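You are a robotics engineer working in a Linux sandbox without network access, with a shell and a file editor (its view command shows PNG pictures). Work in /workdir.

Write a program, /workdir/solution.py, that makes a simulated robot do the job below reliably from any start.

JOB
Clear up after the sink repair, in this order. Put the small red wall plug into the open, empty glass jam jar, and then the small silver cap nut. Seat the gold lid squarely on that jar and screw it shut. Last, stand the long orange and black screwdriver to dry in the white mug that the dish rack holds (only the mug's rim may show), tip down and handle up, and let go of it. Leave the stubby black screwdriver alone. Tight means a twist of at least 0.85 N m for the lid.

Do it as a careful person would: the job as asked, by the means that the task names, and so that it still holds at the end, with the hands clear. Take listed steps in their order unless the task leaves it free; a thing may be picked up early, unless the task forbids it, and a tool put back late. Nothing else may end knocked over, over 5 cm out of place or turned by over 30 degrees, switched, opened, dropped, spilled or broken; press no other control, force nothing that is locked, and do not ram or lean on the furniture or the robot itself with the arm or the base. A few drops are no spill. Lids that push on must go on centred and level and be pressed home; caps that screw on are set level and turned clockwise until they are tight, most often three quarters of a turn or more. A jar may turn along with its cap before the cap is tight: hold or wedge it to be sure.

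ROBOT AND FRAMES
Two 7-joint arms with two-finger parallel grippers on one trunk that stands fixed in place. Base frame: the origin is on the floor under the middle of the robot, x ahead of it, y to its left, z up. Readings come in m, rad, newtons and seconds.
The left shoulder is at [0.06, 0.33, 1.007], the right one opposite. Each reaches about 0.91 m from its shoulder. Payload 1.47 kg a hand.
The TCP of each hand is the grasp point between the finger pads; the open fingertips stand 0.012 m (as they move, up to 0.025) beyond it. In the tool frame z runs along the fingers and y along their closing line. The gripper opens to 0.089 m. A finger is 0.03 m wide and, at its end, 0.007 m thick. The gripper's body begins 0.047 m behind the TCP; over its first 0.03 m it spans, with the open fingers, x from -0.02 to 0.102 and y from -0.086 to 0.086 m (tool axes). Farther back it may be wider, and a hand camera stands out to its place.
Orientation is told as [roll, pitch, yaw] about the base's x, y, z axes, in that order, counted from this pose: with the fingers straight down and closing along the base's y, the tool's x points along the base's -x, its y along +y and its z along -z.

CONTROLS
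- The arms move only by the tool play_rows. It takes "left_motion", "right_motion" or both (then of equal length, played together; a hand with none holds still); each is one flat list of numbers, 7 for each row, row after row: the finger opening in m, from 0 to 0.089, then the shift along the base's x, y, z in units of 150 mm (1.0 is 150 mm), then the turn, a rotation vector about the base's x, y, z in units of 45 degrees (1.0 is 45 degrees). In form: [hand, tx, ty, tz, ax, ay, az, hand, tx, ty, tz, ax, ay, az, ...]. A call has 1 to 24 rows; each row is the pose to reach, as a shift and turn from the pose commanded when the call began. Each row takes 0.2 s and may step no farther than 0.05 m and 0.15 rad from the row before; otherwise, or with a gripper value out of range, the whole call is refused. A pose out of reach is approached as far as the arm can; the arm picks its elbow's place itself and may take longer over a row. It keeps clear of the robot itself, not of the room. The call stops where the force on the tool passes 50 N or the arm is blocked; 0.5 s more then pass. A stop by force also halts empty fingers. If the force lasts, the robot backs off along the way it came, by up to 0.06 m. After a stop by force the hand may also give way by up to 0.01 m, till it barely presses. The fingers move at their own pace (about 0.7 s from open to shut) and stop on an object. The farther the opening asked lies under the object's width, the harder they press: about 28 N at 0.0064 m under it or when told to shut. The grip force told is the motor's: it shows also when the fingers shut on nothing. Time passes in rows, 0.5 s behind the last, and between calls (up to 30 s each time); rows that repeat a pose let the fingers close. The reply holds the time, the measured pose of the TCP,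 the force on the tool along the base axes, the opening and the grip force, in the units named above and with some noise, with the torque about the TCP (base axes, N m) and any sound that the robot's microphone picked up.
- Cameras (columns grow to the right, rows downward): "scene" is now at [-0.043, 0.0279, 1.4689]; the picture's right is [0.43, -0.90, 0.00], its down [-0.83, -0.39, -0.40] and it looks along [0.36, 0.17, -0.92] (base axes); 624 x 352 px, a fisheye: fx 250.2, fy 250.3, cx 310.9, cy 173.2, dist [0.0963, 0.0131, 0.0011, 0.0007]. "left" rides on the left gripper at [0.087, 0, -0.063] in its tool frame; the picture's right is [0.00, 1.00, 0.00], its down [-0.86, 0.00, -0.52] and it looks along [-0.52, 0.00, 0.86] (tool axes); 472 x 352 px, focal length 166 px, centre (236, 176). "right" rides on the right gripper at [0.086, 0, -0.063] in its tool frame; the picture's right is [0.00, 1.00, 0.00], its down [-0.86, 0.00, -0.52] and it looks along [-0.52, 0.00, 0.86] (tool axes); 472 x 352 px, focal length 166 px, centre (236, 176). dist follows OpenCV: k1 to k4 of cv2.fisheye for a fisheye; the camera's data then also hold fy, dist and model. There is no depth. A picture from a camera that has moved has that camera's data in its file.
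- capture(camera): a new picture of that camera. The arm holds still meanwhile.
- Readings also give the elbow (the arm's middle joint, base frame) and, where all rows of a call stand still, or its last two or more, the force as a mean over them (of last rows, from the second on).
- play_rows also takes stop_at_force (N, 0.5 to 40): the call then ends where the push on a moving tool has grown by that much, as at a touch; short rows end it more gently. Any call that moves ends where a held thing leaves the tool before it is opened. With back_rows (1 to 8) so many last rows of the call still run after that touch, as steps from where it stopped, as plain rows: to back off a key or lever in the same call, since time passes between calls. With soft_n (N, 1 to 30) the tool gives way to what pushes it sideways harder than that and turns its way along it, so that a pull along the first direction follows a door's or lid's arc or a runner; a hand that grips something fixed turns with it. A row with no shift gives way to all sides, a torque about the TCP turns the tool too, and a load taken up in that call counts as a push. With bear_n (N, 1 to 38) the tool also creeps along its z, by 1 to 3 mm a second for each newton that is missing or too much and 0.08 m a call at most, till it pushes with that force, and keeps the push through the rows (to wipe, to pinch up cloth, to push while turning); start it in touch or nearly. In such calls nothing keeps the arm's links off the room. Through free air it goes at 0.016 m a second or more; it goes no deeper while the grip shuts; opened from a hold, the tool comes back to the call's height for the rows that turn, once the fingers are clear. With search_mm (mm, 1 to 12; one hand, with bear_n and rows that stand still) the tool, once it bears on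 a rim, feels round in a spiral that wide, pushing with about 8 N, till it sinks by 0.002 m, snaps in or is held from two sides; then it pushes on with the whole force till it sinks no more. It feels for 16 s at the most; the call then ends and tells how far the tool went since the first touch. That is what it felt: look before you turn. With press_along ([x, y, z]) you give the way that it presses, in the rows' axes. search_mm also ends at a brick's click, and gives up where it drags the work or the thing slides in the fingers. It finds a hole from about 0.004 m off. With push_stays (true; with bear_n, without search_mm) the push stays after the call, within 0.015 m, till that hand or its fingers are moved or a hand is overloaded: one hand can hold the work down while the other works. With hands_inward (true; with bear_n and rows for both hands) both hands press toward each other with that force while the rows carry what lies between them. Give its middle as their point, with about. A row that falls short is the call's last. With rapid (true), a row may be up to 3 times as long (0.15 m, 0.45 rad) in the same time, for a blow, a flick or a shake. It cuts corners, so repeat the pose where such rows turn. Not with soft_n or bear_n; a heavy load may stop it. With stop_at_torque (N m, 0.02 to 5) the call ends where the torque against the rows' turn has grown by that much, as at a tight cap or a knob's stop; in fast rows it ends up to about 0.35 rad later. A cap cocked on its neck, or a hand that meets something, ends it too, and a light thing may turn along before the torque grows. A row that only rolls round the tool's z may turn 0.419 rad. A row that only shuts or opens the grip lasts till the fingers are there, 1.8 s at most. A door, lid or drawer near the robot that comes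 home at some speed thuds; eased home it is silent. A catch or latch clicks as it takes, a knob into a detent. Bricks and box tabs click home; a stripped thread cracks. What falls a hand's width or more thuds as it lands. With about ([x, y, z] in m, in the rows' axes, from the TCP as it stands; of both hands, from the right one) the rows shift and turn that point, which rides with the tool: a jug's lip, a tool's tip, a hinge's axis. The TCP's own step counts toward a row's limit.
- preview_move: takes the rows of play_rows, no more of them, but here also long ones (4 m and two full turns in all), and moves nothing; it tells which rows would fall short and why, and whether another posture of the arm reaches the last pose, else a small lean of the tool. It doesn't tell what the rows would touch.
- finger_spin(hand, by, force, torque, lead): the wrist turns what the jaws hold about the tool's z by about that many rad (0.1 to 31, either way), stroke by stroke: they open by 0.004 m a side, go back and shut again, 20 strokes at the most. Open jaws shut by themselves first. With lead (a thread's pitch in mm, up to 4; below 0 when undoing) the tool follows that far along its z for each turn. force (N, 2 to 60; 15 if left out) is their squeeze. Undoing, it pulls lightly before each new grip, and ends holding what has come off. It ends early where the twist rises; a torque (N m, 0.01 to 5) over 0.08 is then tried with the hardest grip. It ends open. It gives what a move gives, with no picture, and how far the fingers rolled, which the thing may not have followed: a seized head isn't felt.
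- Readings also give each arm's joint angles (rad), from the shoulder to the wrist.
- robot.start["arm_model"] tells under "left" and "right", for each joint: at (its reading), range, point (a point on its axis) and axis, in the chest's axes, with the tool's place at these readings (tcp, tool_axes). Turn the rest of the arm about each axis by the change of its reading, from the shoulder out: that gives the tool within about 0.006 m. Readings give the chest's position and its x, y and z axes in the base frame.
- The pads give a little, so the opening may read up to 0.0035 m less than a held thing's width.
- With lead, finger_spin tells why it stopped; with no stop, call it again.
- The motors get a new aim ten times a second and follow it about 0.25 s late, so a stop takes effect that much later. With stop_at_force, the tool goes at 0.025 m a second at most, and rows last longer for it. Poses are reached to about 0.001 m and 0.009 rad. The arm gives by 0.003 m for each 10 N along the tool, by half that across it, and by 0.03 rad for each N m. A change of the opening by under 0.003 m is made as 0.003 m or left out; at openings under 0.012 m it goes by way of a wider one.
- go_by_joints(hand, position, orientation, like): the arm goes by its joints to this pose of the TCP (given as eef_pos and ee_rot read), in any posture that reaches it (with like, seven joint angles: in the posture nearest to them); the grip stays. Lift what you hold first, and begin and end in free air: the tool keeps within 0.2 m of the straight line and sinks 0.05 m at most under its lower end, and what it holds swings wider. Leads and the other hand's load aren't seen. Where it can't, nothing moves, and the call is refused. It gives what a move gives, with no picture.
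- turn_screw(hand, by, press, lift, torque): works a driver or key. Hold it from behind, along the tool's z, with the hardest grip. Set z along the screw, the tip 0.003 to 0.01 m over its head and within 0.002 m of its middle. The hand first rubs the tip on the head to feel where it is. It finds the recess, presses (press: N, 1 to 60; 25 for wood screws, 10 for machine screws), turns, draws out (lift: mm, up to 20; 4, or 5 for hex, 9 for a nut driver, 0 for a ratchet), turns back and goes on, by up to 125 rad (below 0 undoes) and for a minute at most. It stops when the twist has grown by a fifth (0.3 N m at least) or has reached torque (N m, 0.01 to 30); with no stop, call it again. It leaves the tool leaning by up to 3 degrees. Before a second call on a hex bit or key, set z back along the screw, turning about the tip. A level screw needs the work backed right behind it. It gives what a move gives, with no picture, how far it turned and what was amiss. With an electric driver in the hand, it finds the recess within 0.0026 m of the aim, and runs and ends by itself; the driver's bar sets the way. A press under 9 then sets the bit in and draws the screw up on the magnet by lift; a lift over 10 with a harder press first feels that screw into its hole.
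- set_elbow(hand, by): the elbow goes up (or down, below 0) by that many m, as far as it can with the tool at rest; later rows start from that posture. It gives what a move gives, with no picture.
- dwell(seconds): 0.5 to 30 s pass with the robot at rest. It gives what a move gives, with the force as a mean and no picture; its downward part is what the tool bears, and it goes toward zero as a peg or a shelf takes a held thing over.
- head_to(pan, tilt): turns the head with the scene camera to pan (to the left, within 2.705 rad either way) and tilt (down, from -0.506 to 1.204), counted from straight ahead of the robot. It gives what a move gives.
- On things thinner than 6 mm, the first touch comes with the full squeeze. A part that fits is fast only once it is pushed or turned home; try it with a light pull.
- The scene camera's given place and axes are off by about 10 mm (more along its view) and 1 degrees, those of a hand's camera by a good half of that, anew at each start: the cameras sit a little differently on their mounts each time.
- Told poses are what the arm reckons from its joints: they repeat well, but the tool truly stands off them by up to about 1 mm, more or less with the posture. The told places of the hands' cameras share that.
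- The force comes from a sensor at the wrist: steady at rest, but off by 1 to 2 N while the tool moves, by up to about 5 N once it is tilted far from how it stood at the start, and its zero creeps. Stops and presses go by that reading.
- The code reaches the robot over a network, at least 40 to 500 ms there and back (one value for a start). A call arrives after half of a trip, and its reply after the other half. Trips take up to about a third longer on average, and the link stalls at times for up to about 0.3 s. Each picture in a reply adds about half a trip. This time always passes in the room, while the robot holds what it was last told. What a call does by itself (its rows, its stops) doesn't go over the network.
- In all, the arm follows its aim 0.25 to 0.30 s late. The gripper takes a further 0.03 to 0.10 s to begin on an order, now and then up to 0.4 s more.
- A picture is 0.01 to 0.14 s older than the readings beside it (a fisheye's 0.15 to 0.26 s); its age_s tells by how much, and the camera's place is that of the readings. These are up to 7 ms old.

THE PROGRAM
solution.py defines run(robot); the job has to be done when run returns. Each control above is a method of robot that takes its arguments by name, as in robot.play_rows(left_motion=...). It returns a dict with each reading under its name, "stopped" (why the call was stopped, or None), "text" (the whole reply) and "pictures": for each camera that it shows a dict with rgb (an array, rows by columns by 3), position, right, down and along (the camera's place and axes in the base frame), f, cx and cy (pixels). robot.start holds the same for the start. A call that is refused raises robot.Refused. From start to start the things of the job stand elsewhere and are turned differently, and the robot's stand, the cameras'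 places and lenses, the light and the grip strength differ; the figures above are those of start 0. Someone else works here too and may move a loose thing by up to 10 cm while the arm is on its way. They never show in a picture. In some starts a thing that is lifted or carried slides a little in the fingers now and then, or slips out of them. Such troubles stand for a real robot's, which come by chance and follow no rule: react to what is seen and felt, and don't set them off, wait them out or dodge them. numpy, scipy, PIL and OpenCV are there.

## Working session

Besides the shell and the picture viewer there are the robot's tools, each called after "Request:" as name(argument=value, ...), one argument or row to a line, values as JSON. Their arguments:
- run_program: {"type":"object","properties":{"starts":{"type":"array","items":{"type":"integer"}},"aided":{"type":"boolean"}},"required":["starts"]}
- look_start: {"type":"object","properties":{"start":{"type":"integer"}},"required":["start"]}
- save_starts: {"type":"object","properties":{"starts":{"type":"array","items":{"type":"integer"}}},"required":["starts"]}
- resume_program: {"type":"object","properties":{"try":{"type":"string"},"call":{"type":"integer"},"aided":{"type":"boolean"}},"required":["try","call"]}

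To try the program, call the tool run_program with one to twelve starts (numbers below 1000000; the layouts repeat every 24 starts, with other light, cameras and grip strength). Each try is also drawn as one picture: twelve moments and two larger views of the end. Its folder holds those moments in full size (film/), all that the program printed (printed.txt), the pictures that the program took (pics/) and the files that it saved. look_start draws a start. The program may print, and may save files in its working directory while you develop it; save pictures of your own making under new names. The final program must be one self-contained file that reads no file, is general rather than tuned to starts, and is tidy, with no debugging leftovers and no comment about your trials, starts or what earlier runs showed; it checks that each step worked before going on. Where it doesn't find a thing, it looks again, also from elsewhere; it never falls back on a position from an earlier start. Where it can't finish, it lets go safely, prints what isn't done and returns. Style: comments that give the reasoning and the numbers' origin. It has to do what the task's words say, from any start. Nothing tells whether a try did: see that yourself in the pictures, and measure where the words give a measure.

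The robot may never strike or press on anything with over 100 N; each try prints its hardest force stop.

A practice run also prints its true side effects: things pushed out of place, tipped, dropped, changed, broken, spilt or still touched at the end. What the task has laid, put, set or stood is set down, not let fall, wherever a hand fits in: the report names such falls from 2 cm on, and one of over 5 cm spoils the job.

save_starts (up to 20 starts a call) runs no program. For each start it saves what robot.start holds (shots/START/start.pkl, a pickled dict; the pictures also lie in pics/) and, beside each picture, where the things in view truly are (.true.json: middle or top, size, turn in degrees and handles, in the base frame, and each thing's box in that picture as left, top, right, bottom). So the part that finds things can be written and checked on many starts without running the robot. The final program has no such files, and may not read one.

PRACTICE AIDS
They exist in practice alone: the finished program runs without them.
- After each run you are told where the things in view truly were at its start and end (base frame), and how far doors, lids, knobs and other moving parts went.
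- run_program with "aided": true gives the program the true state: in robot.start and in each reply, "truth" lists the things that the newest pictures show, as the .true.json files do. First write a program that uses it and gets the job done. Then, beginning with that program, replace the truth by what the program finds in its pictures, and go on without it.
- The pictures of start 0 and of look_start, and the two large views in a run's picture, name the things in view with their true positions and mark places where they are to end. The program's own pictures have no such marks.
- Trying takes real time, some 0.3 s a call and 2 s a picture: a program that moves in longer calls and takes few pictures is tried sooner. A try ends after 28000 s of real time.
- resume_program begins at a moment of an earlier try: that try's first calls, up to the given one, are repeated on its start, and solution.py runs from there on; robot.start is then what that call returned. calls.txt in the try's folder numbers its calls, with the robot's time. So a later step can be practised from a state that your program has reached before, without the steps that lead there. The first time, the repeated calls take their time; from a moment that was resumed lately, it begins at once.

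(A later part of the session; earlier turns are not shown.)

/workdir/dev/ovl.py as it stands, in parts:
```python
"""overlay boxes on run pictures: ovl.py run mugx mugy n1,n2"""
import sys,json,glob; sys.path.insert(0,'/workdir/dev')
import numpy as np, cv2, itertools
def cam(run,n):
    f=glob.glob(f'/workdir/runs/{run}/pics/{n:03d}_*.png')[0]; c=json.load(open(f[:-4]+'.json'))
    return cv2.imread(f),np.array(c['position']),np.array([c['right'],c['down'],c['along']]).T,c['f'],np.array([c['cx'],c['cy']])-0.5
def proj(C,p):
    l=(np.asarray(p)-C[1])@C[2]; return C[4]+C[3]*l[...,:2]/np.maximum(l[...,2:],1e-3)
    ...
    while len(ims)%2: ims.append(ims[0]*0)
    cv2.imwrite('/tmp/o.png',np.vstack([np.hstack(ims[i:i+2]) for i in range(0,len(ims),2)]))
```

View /workdir/runs/039_start114/film.png

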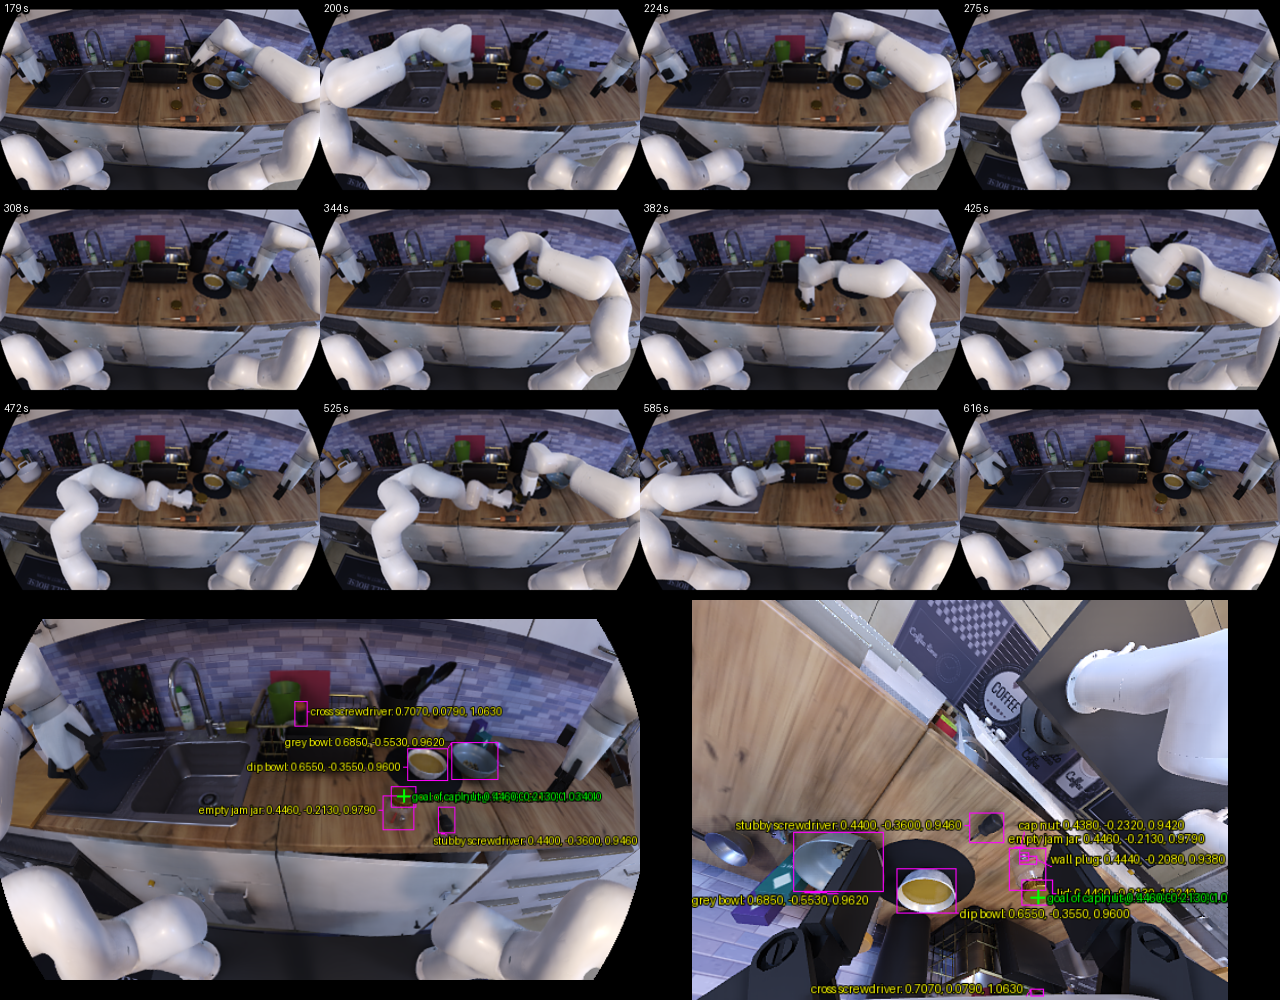

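Request:
run_program(
  starts=[124,125,126,127,128,129,130,131,132,133,134,135],
)

```text
start 124: the program ran to its end; ended at 432 s after 231 calls; force stops 0; side effects: none; picture: runs/040_start124/film.png
truly, at the start (base frame, m): wall plug middle [0.48, -0.149, 0.935], turned -100.0 degrees; empty jam jar middle [0.564, -0.176, 0.979], turned -121.0 degrees; cross screwdriver middle [0.574, 0.153, 0.945], turned 165.0 degrees; stubby screwdriver middle [0.54, -0.31, 0.946], turned 0.0 degrees; lid middle [0.57, -0.04, 0.937], turned 0.0 degrees
truly, at the end (base frame, m): empty jam jar middle [0.564, -0.176, 0.979], turned -121.0 degrees; cross screwdriver middle [0.817, 0.132, 1.052], turned 21.0 degrees; stubby screwdriver middle [0.54, -0.31, 0.946], turned 0.0 degrees; lid middle [0.564, -0.176, 1.024], turned -135.0 degrees
truly, parts that move: sink tap spout turns from 0 (shut) to 60 (open) degrees: 0 at the start, 0 to 0 on the way, 0 at the end; sink tap lever turns from 0 (shut) to 40 (open) degrees: 0 at the start, 0 to 0 on the way, 0 at the end; glass wall cupboard flap turns from 0 (shut) to 85 (open) degrees: 0 at the start, 0 to 0 on the way, 0 at the end
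Trying to put the cap nut into the jar: the fingers closed to 0 mm, which is not the nut.
Trying to put the cap nut into the jar: the fingers closed to 0 mm, which is not the nut.
The lid was tightened with 1.01 N m.
All steps are done.

start 125: the program ran to its end; ended at 466 s after 224 calls; force stops 0; side effects: none; picture: runs/040_start125/film.png
truly, at the start (base frame, m): wall plug middle [0.537, 0.035, 0.935], turned -145.0 degrees; empty jam jar middle [0.476, -0.216, 0.979], turned 96.0 degrees; cap nut middle [0.586, 0.142, 0.938], turned -27.0 degrees; cross screwdriver middle [0.43, 0.123, 0.945], turned -81.0 degrees; lid middle [0.52, -0.04, 0.937], turned 0.0 degrees; stubby screwdriver middle [0.49, -0.31, 0.946], turned 0.0 degrees
truly, at the end (base frame, m): wall plug middle [0.459, -0.201, 0.938], turned 144.0 degrees; empty jam jar middle [0.477, -0.215, 0.979], turned 96.0 degrees; cap nut middle [0.48, -0.227, 0.942], turned -69.0 degrees; cross screwdriver middle [0.757, 0.13, 1.062], turned 25.0 degrees; stubby screwdriver middle [0.49, -0.31, 0.946], turned 0.0 degrees; lid middle [0.477, -0.215, 1.024], turned -106.0 degrees
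truly, parts that move: glass wall cupboard flap turns from 0 (shut) to 85 (open) degrees: 0 at the start, 0 to 0 on the way, 0 at the end; sink tap spout turns from 0 (shut) to 60 (open) degrees: 0 at the start, 0 to 0 on the way, 0 at the end; sink tap lever turns from 0 (shut) to 40 (open) degrees: 0 at the start, 0 to 0 on the way, 0 at the end
Trying to put the cap nut into the jar: the fingers closed to 0 mm, which is not the nut.
Trying to put the cap nut into the jar: the nut slipped out of the fingers.
The lid was tightened with 1.01 N m.
Trying to stand the screwdriver in the mug: the driver slipped out of the fingers.
All steps are done.

start 126: the program ran to its end; ended at 333 s after 182 calls; force stops 0; side effects: none; picture: runs/040_start126/film.png
truly, at the start (base frame, m): wall plug middle [0.398, -0.042, 0.935], turned -148.0 degrees; empty jam jar middle [0.444, -0.218, 0.979], turned -76.0 degrees; cap nut middle [0.566, -0.16, 0.938], turned 169.0 degrees; cross screwdriver middle [0.452, 0.105, 0.945], turned 134.0 degrees; lid middle [0.47, -0.09, 0.937], turned 0.0 degrees; stubby screwdriver middle [0.44, -0.36, 0.946], turned 0.0 degrees
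truly, at the end (base frame, m): wall plug middle [0.45, -0.197, 0.938], turned -109.0 degrees; empty jam jar middle [0.444, -0.219, 0.979], turned -75.0 degrees; cap nut middle [0.442, -0.208, 0.942], turned -156.0 degrees; cross screwdriver middle [0.709, 0.08, 1.057], turned 24.0 degrees; stubby screwdriver middle [0.44, -0.36, 0.946], turned 0.0 degrees; lid middle [0.444, -0.219, 1.024], turned -142.0 degrees; pistachio middle [0.653, -0.541, 0.942], turned -100.0 degrees; pistachio middle [0.667, -0.523, 0.942], turned 174.0 degrees; grey bowl middle [0.685, -0.553, 0.962], turned 0.0 degrees; pistachio middle [0.685, -0.519, 0.943], turned 116.0 degrees; dip bowl middle [0.655, -0.355, 0.96], turned 0.0 degrees
truly, parts that move: sink tap spout turns from 0 (shut) to 60 (open) degrees: 0 at the start, 0 to 0 on the way, 0 at the end; glass wall cupboard flap turns from 0 (shut) to 85 (open) degrees: 0 at the start, 0 to 0 on the way, 0 at the end; sink tap lever turns from 0 (shut) to 40 (open) degrees: 0 at the start, 0 to 0 on the way, 0 at the end
The lid was tightened with 1.01 N m.
All steps are done.

start 127: the program ran to its end; ended at 394 s after 188 calls; force stops 0; side effects: none; picture: runs/040_start127/film.png
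truly, at the start (base frame, m): wall plug middle [0.469, -0.062, 0.935], turned -147.0 degrees; empty jam jar middle [0.563, -0.198, 0.979], turned 102.0 degrees; cap nut middle [0.5, 0.055, 0.938], turned -49.0 degrees; cross screwdriver middle [0.57, 0.14, 0.945], turned 0.0 degrees; stubby screwdriver middle [0.54, -0.31, 0.946], turned 0.0 degrees; lid middle [0.57, -0.04, 0.937], turned 0.0 degrees
truly, at the end (base frame, m): wall plug middle [0.577, -0.184, 0.938], turned -128.0 degrees; empty jam jar middle [0.563, -0.198, 0.979], turned 98.0 degrees; cross screwdriver middle [0.803, 0.129, 1.061], turned 27.0 degrees; stubby screwdriver middle [0.54, -0.31, 0.946], turned 0.0 degrees; lid middle [0.563, -0.198, 1.024], turned -146.0 degrees
truly, parts that move: sink tap spout turns from 0 (shut) to 60 (open) degrees: 0 at the start, 0 to 0 on the way, 0 at the end; sink tap lever turns from 0 (shut) to 40 (open) degrees: 0 at the start, 0 to 0 on the way, 0 at the end; glass wall cupboard flap turns from 0 (shut) to 85 (open) degrees: 0 at the start, 0 to 0 on the way, 0 at the end
The lid was tightened with 0.98 N m.
All steps are done.

start 128: the program ran to its end; ended at 417 s after 181 calls; force stops 0; side effects: none; picture: runs/040_start128/film.png
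truly, at the start (base frame, m): wall plug middle [0.476, -0.175, 0.935], turned -66.0 degrees; empty jam jar middle [0.539, -0.281, 0.979], turned 103.0 degrees; cap nut middle [0.646, -0.054, 0.938], turned 9.0 degrees; cross screwdriver middle [0.478, 0.063, 0.945], turned -87.0 degrees; lid middle [0.57, -0.09, 0.937], turned 0.0 degrees; stubby screwdriver middle [0.54, -0.36, 0.946], turned 0.0 degrees
truly, at the end (base frame, m): empty jam jar middle [0.539, -0.28, 0.979], turned 98.0 degrees; cross screwdriver middle [0.803, 0.078, 1.061], turned 21.0 degrees; lid middle [0.539, -0.28, 1.024], turned -110.0 degrees; stubby screwdriver middle [0.54, -0.36, 0.946], turned 0.0 degrees
truly, parts that move: sink tap spout turns from 0 (shut) to 60 (open) degrees: 0 at the start, 0 to 0 on the way, 0 at the end; sink tap lever turns from 0 (shut) to 40 (open) degrees: 0 at the start, 0 to 0 on the way, 0 at the end; glass wall cupboard flap turns from 0 (shut) to 85 (open) degrees: 0 at the start, 0 to 0 on the way, 0 at the end
The lid was tightened with 1.01 N m.
All steps are done.

start 129: the program ran to its end; ended at 305 s after 176 calls; force stops 0; side effects: none; picture: runs/040_start129/film.png
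truly, at the start (base frame, m): wall plug middle [0.415, 0.033, 0.935], turned 40.0 degrees; empty jam jar middle [0.479, -0.179, 0.979], turned 93.0 degrees; cap nut middle [0.519, 0.061, 0.938], turned 66.0 degrees; cross screwdriver middle [0.52, 0.14, 0.945], turned 0.0 degrees; lid middle [0.52, -0.04, 0.937], turned 0.0 degrees; stubby screwdriver middle [0.49, -0.31, 0.946], turned 0.0 degrees
truly, at the end (base frame, m): wall plug middle [0.479, -0.201, 0.938], turned -1.0 degrees; empty jam jar middle [0.479, -0.179, 0.979], turned 94.0 degrees; cap nut middle [0.48, -0.188, 0.942], turned 81.0 degrees; cross screwdriver middle [0.755, 0.128, 1.063], turned 26.0 degrees; stubby screwdriver middle [0.49, -0.31, 0.946], turned 0.0 degrees; lid middle [0.479, -0.179, 1.024], turned -135.0 degrees
truly, parts that move: glass wall cupboard flap turns from 0 (shut) to 85 (open) degrees: 0 at the start, 0 to 0 on the way, 0 at the end; sink tap spout turns from 0 (shut) to 60 (open) degrees: 0 at the start, 0 to 0 on the way, 0 at the end; sink tap lever turns from 0 (shut) to 40 (open) degrees: 0 at the start, 0 to 0 on the way, 0 at the end
The lid was tightened with 1.01 N m.
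All steps are done.

start 130: the program ran to its end; ended at 395 s after 203 calls; force stops 0; side effects: none; picture: runs/040_start130/film.png
truly, at the start (base frame, m): wall plug middle [0.464, -0.033, 0.935], turned -169.0 degrees; empty jam jar middle [0.431, -0.165, 0.979], turned 8.0 degrees; cap nut middle [0.599, 0.054, 0.938], turned -65.0 degrees; cross screwdriver middle [0.531, 0.157, 0.945], turned 8.0 degrees; stubby screwdriver middle [0.49, -0.31, 0.946], turned 0.0 degrees; lid middle [0.52, -0.04, 0.937], turned 0.0 degrees
truly, at the end (base frame, m): wall plug middle [0.445, -0.161, 0.938], turned 105.0 degrees; empty jam jar middle [0.429, -0.161, 0.979], turned -1.0 degrees; cap nut middle [0.428, -0.169, 0.942], turned 52.0 degrees; cross screwdriver middle [0.756, 0.131, 1.062], turned 21.0 degrees; stubby screwdriver middle [0.49, -0.31, 0.946], turned 0.0 degrees; lid middle [0.429, -0.161, 1.024], turned -147.0 degrees
truly, parts that move: glass wall cupboard flap turns from 0 (shut) to 85 (open) degrees: 0 at the start, 0 to 0 on the way, 0 at the end; sink tap spout turns from 0 (shut) to 60 (open) degrees: 0 at the start, 0 to 0 on the way, 0 at the end; sink tap lever turns from 0 (shut) to 40 (open) degrees: 0 at the start, 0 to 0 on the way, 0 at the end
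The lid was tightened with 1.18 N m.
All steps are done.

start 131: the program ran to its end; ended at 372 s after 180 calls; force stops 0; side effects: none; picture: runs/040_start131/film.png
truly, at the start (base frame, m): empty jam jar middle [0.484, -0.208, 0.979], turned -57.0 degrees; cap nut middle [0.465, -0.072, 0.938], turned 91.0 degrees; cross screwdriver middle [0.504, 0.138, 0.945], turned -1.0 degrees; stubby screwdriver middle [0.49, -0.31, 0.946], turned 0.0 degrees; lid middle [0.52, -0.04, 0.937], turned 0.0 degrees
truly, at the end (base frame, m): wall plug middle [0.488, -0.198, 0.938], turned 58.0 degrees; empty jam jar middle [0.479, -0.209, 0.979], turned -58.0 degrees; cap nut middle [0.477, -0.216, 0.942], turned 83.0 degrees; cross screwdriver middle [0.759, 0.13, 1.061], turned 23.0 degrees; stubby screwdriver middle [0.49, -0.31, 0.946], turned 0.0 degrees; lid middle [0.479, -0.209, 1.024], turned -139.0 degrees
truly, parts that move: glass wall cupboard flap turns from 0 (shut) to 85 (open) degrees: 0 at the start, 0 to 0 on the way, 0 at the end; sink tap spout turns from 0 (shut) to 60 (open) degrees: 0 at the start, 0 to 0 on the way, 0 at the end; sink tap lever turns from 0 (shut) to 40 (open) degrees: 0 at the start, 0 to 0 on the way, 0 at the end
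The lid was tightened with 0.99 N m.
All steps are done.

start 132: the program ran to its end; ended at 382 s after 178 calls; force stops 0; side effects: none; picture: runs/040_start132/film.png
truly, at the start (base frame, m): wall plug middle [0.435, -0.121, 0.935], turned 73.0 degrees; empty jam jar middle [0.457, -0.198, 0.979], turned 156.0 degrees; cap nut middle [0.39, 0.02, 0.938], turned 164.0 degrees; cross screwdriver middle [0.47, 0.14, 0.945], turned 0.0 degrees; lid middle [0.47, -0.04, 0.937], turned 0.0 degrees; mug middle [0.737, 0.164, 1.005], turned 100.0 degrees; stubby screwdriver middle [0.44, -0.31, 0.946], turned 0.0 degrees
truly, at the end (base frame, m): wall plug middle [0.451, -0.211, 0.938], turned 37.0 degrees; empty jam jar middle [0.459, -0.198, 0.979], turned 156.0 degrees; cap nut middle [0.474, -0.18, 0.942], turned 48.0 degrees; cross screwdriver middle [0.708, 0.13, 1.061], turned 25.0 degrees; stubby screwdriver middle [0.44, -0.31, 0.946], turned 0.0 degrees; lid middle [0.459, -0.198, 1.024], turned -138.0 degrees; grey bowl middle [0.685, -0.503, 0.962], turned 0.0 degrees
truly, parts that move: glass wall cupboard flap turns from 0 (shut) to 85 (open) degrees: 0 at the start, 0 to 0 on the way, 0 at the end; sink tap spout turns from 0 (shut) to 60 (open) degrees: 0 at the start, 0 to 0 on the way, 0 at the end; sink tap lever turns from 0 (shut) to 40 (open) degrees: 0 at the start, 0 to 0 on the way, 0 at the end
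The lid was tightened with 1.02 N m.
All steps are done.

start 133: the program ran to its end; ended at 361 s after 194 calls; force stops 0; side effects: none; picture: runs/040_start133/film.png
truly, at the start (base frame, m): wall plug middle [0.423, 0.072, 0.935], turned -145.0 degrees; empty jam jar middle [0.516, -0.209, 0.979], turned -8.0 degrees; cap nut middle [0.588, -0.099, 0.938], turned -31.0 degrees; cross screwdriver middle [0.533, 0.155, 0.945], turned 164.0 degrees; stubby screwdriver middle [0.49, -0.31, 0.946], turned 0.0 degrees; lid middle [0.52, -0.04, 0.937], turned 0.0 degrees
truly, at the end (base frame, m): wall plug middle [0.516, -0.208, 0.938], turned -176.0 degrees; empty jam jar middle [0.517, -0.21, 0.979], turned -8.0 degrees; cap nut middle [0.516, -0.209, 0.949], turned -26.0 degrees; cross screwdriver middle [0.756, 0.129, 1.063], turned 25.0 degrees; stubby screwdriver middle [0.49, -0.31, 0.946], turned 0.0 degrees; lid middle [0.517, -0.21, 1.024], turned -104.0 degrees
truly, parts that move: glass wall cupboard flap turns from 0 (shut) to 85 (open) degrees: 0 at the start, 0 to 0 on the way, 0 at the end; sink tap spout turns from 0 (shut) to 60 (open) degrees: 0 at the start, 0 to 0 on the way, 0 at the end; sink tap lever turns from 0 (shut) to 40 (open) degrees: 0 at the start, 0 to 0 on the way, 0 at the end
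The lid was tightened with 0.99 N m.
All steps are done.

start 134: the program ran to its end; ended at 360 s after 179 calls; force stops 0; side effects: none; picture: runs/040_start134/film.png
truly, at the start (base frame, m): wall plug middle [0.492, 0.052, 0.935], turned 60.0 degrees; empty jam jar middle [0.494, -0.191, 0.979], turned -93.0 degrees; cap nut middle [0.443, 0.024, 0.938], turned 156.0 degrees; cross screwdriver middle [0.592, 0.122, 0.945], turned 114.0 degrees; stubby screwdriver middle [0.49, -0.31, 0.946], turned 0.0 degrees; lid middle [0.52, -0.04, 0.937], turned 0.0 degrees
truly, at the end (base frame, m): wall plug middle [0.491, -0.208, 0.938], turned 158.0 degrees; empty jam jar middle [0.492, -0.191, 0.979], turned -93.0 degrees; cap nut middle [0.515, -0.193, 0.942], turned 70.0 degrees; cross screwdriver middle [0.757, 0.131, 1.063], turned 24.0 degrees; stubby screwdriver middle [0.49, -0.31, 0.946], turned 0.0 degrees; lid middle [0.492, -0.191, 1.024], turned -135.0 degrees
truly, parts that move: glass wall cupboard flap turns from 0 (shut) to 85 (open) degrees: 0 at the start, 0 to 0 on the way, 0 at the end; sink tap spout turns from 0 (shut) to 60 (open) degrees: 0 at the start, 0 to 0 on the way, 0 at the end; sink tap lever turns from 0 (shut) to 40 (open) degrees: 0 at the start, 0 to 0 on the way, 0 at the end
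The lid was tightened with 1.00 N m.
All steps are done.

start 135: the program ran to its end; ended at 322 s after 175 calls; force stops 0; side effects: none; picture: runs/040_start135/film.png
truly, at the start (base frame, m): wall plug middle [0.596, -0.115, 0.935], turned 148.0 degrees; empty jam jar middle [0.512, -0.219, 0.979], turned 30.0 degrees; cap nut middle [0.683, -0.008, 0.938], turned 35.0 degrees; cross screwdriver middle [0.57, 0.14, 0.945], turned 0.0 degrees; lid middle [0.57, -0.04, 0.937], turned 0.0 degrees
truly, at the end (base frame, m): empty jam jar middle [0.512, -0.22, 0.979], turned 30.0 degrees; cap nut middle [0.508, -0.213, 0.942], turned -12.0 degrees; cross screwdriver middle [0.805, 0.13, 1.063], turned 22.0 degrees; stubby screwdriver middle [0.54, -0.31, 0.946], turned 0.0 degrees; lid middle [0.512, -0.22, 1.024], turned -106.0 degrees
truly, parts that move: sink tap spout turns from 0 (shut) to 60 (open) degrees: 0 at the start, 0 to 0 on the way, 0 at the end; sink tap lever turns from 0 (shut) to 40 (open) degrees: 0 at the start, 0 to 0 on the way, 0 at the end; glass wall cupboard flap turns from 0 (shut) to 85 (open) degrees: 0 at the start, 0 to 0 on the way, 0 at the end
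The lid was tightened with 1.00 N m.
All steps are done.
```

```bash
cd /workdir; cat dev/crop.py; python3 - <<'EOF'
import sys; sys.path.insert(0,'/workdir/dev')
from ovl import *
def crop(C,p,r=0.062,S=300):
    u=proj(C,p); d=((p-C[1])@C[2])[2]; h=C[3]*r/d
    M=np.array([[S/2/h,0,S/2-u[0]*S/2/h],[0,S/2/h,S/2-u[1]*S/2/h]])
    return np.uint8(255*(cv2.warpAffine(C[0],M,(S,S),flags=cv2.INTER_CUBIC)/255.)**0.75)
J={124:(0.564,-0.176),127:(0.563,-0.198),128:(0.539,-0.28),135:(0.512,-0.22)}
M={124:(0.835,0.15),127:(0.835,0.15),128:(0.835,0.10),135:(0.835,0.15)}
rows=[]
for s,j in J.items():
    run=f'040_start{s}'; ns=sorted(int(f.split('/')[-1][:3]) for f in glob.glob(f'/workdir/runs/{run}/pics/*t.png'))
    p=np.array([*j,0.96]); sel=[]
    for n in ns[15:]:
        C=cam(run,n); u=proj(C,p)
        if 40<u[0]<430 and 30<u[1]<260 and np.linalg.norm(C[1]-p)<0.27 and ((p-C[1])@C[2])[2]>0: sel.append((n,C))
    t=[]
    for n,C in sel[-5:]:
        im=crop(C,p); cv2.putText(im,f'{s} {n}',(4,16),0,0.55,(0,255,255),2); t.append(im)
    while len(t)<5: t.append(np.zeros((300,300,3),np.uint8))
    im=crop(cam(run,ns[-1]),np.array([*M[s],1.08]),0.1); t.append(im); rows.append(np.hstack(t))
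cv2.imwrite('/tmp/o.png',np.vstack(rows))
EOF
```

```text
import json,sys,glob,numpy as np,cv2
def crops(run,pt,lo,hi,size=0.07,n=8):
    out=[]
    for f in sorted(glob.glob(f'{run}/pics/*.png')):
        k=int(f.split('/')[-1][:3])
        if 'scene' in f or not lo<=k<=hi: continue
        c=json.load(open(f[:-4]+'.json')); d=np.array(pt)-c['position']; z=d@c['along']
        if z<0.03: continue
        u=c['cx']+c['f']*(d@c['right'])/z; v=c['cy']+c['f']*(d@c['down'])/z
        if not(0<u<472 and 0<v<352): continue
        r=int(max(c['f']*size/z,20)); im=cv2.getRectSubPix(cv2.imread(f),(2*r,2*r),(float(u),float(v)))
        im=cv2.resize(im,(300,300),interpolation=cv2.INTER_CUBIC); cv2.putText(im,run[-3:]+' '+f.split('/')[-1][:-4],(4,14),0,0.5,(0,255,255),1); out.append(im)
    return out[-n:]
def sheet(rows,name):
    w=max(map(len,rows)); cv2.imwrite(name,np.vstack([np.hstack(r+[np.zeros((300,300,3),np.uint8)]*(w-len(r))) for r in rows]))
if __name__=='__main__':
    sheet([crops('runs/030_start100',(.566,-.175,.99),170,300,n=5),
       crops('runs/030_start103',(.563,-.195,.96),100,300,n=5),
       crops('runs/030_start104',(.539,-.28,.96),100,300,n=5)],'/tmp/jars.png')
    m={100:(.835,.15),101:(.785,.15),102:(.735,.10),103:(.835,.15),104:(.835,.10),105:(.785,.15),106:(.785,.15),107:(.785,.15),108:(.735,.15),109:(.785,.15),110:(.785,.15),111:(.835,.15)}
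    ims=[crops(f'runs/030_start{s}',(*p,1.07),150,400,0.1,1)[0] for s,p in m.items()]
    sheet([ims[:4],ims[4:8],ims[8:]],'/tmp/mugs.png')
```

View /tmp/o.png

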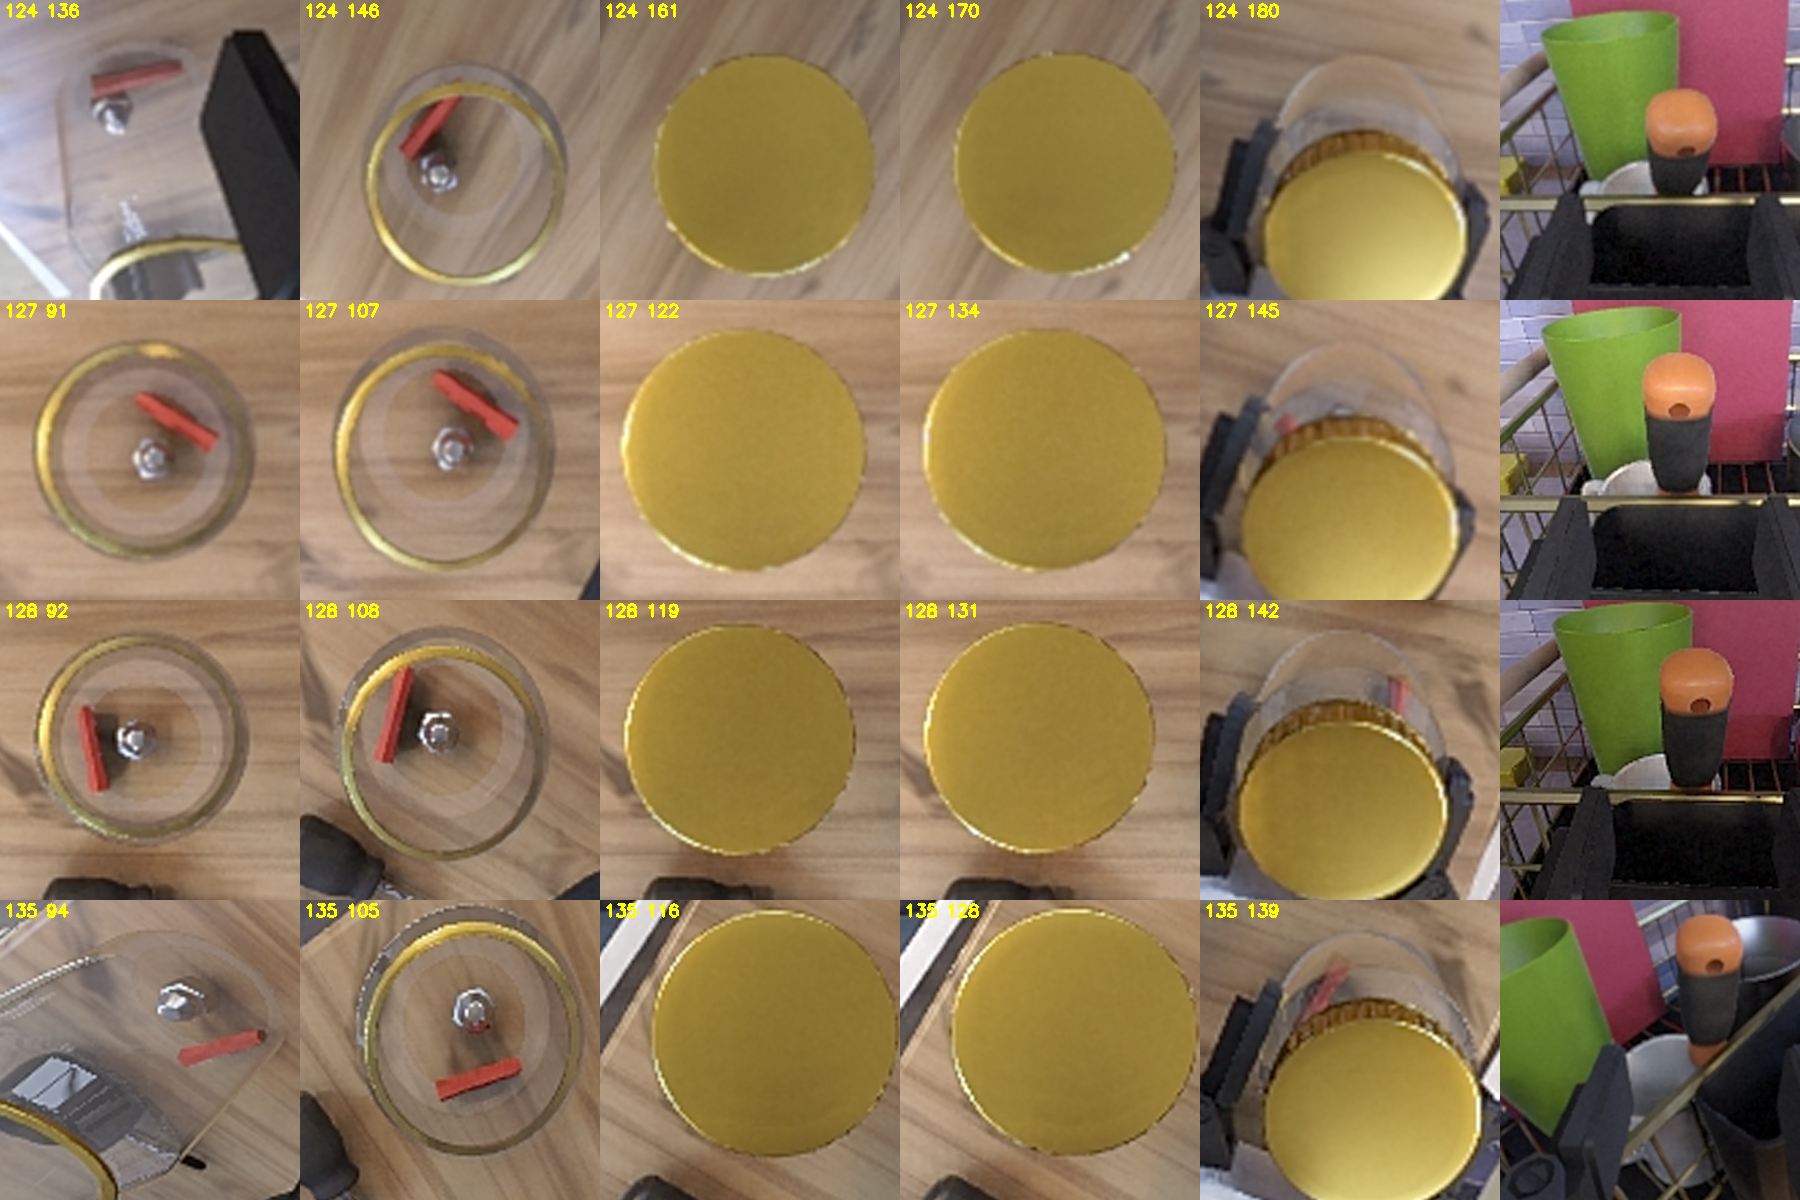

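```bash
cd /workdir && md5sum solution.py dev/final_v4.py && wc -l solution.py && ls runs | tail -15
```

```text
216cca280c7ef5f79cb59c8f66c4c0de  solution.py
216cca280c7ef5f79cb59c8f66c4c0de  dev/final_v4.py
1734 solution.py
037_start107
038_start114
039_start114
040_start124
040_start125
040_start126
040_start127
040_start128
040_start129
040_start130
040_start131
040_start132
040_start133
040_start134
040_start135
```

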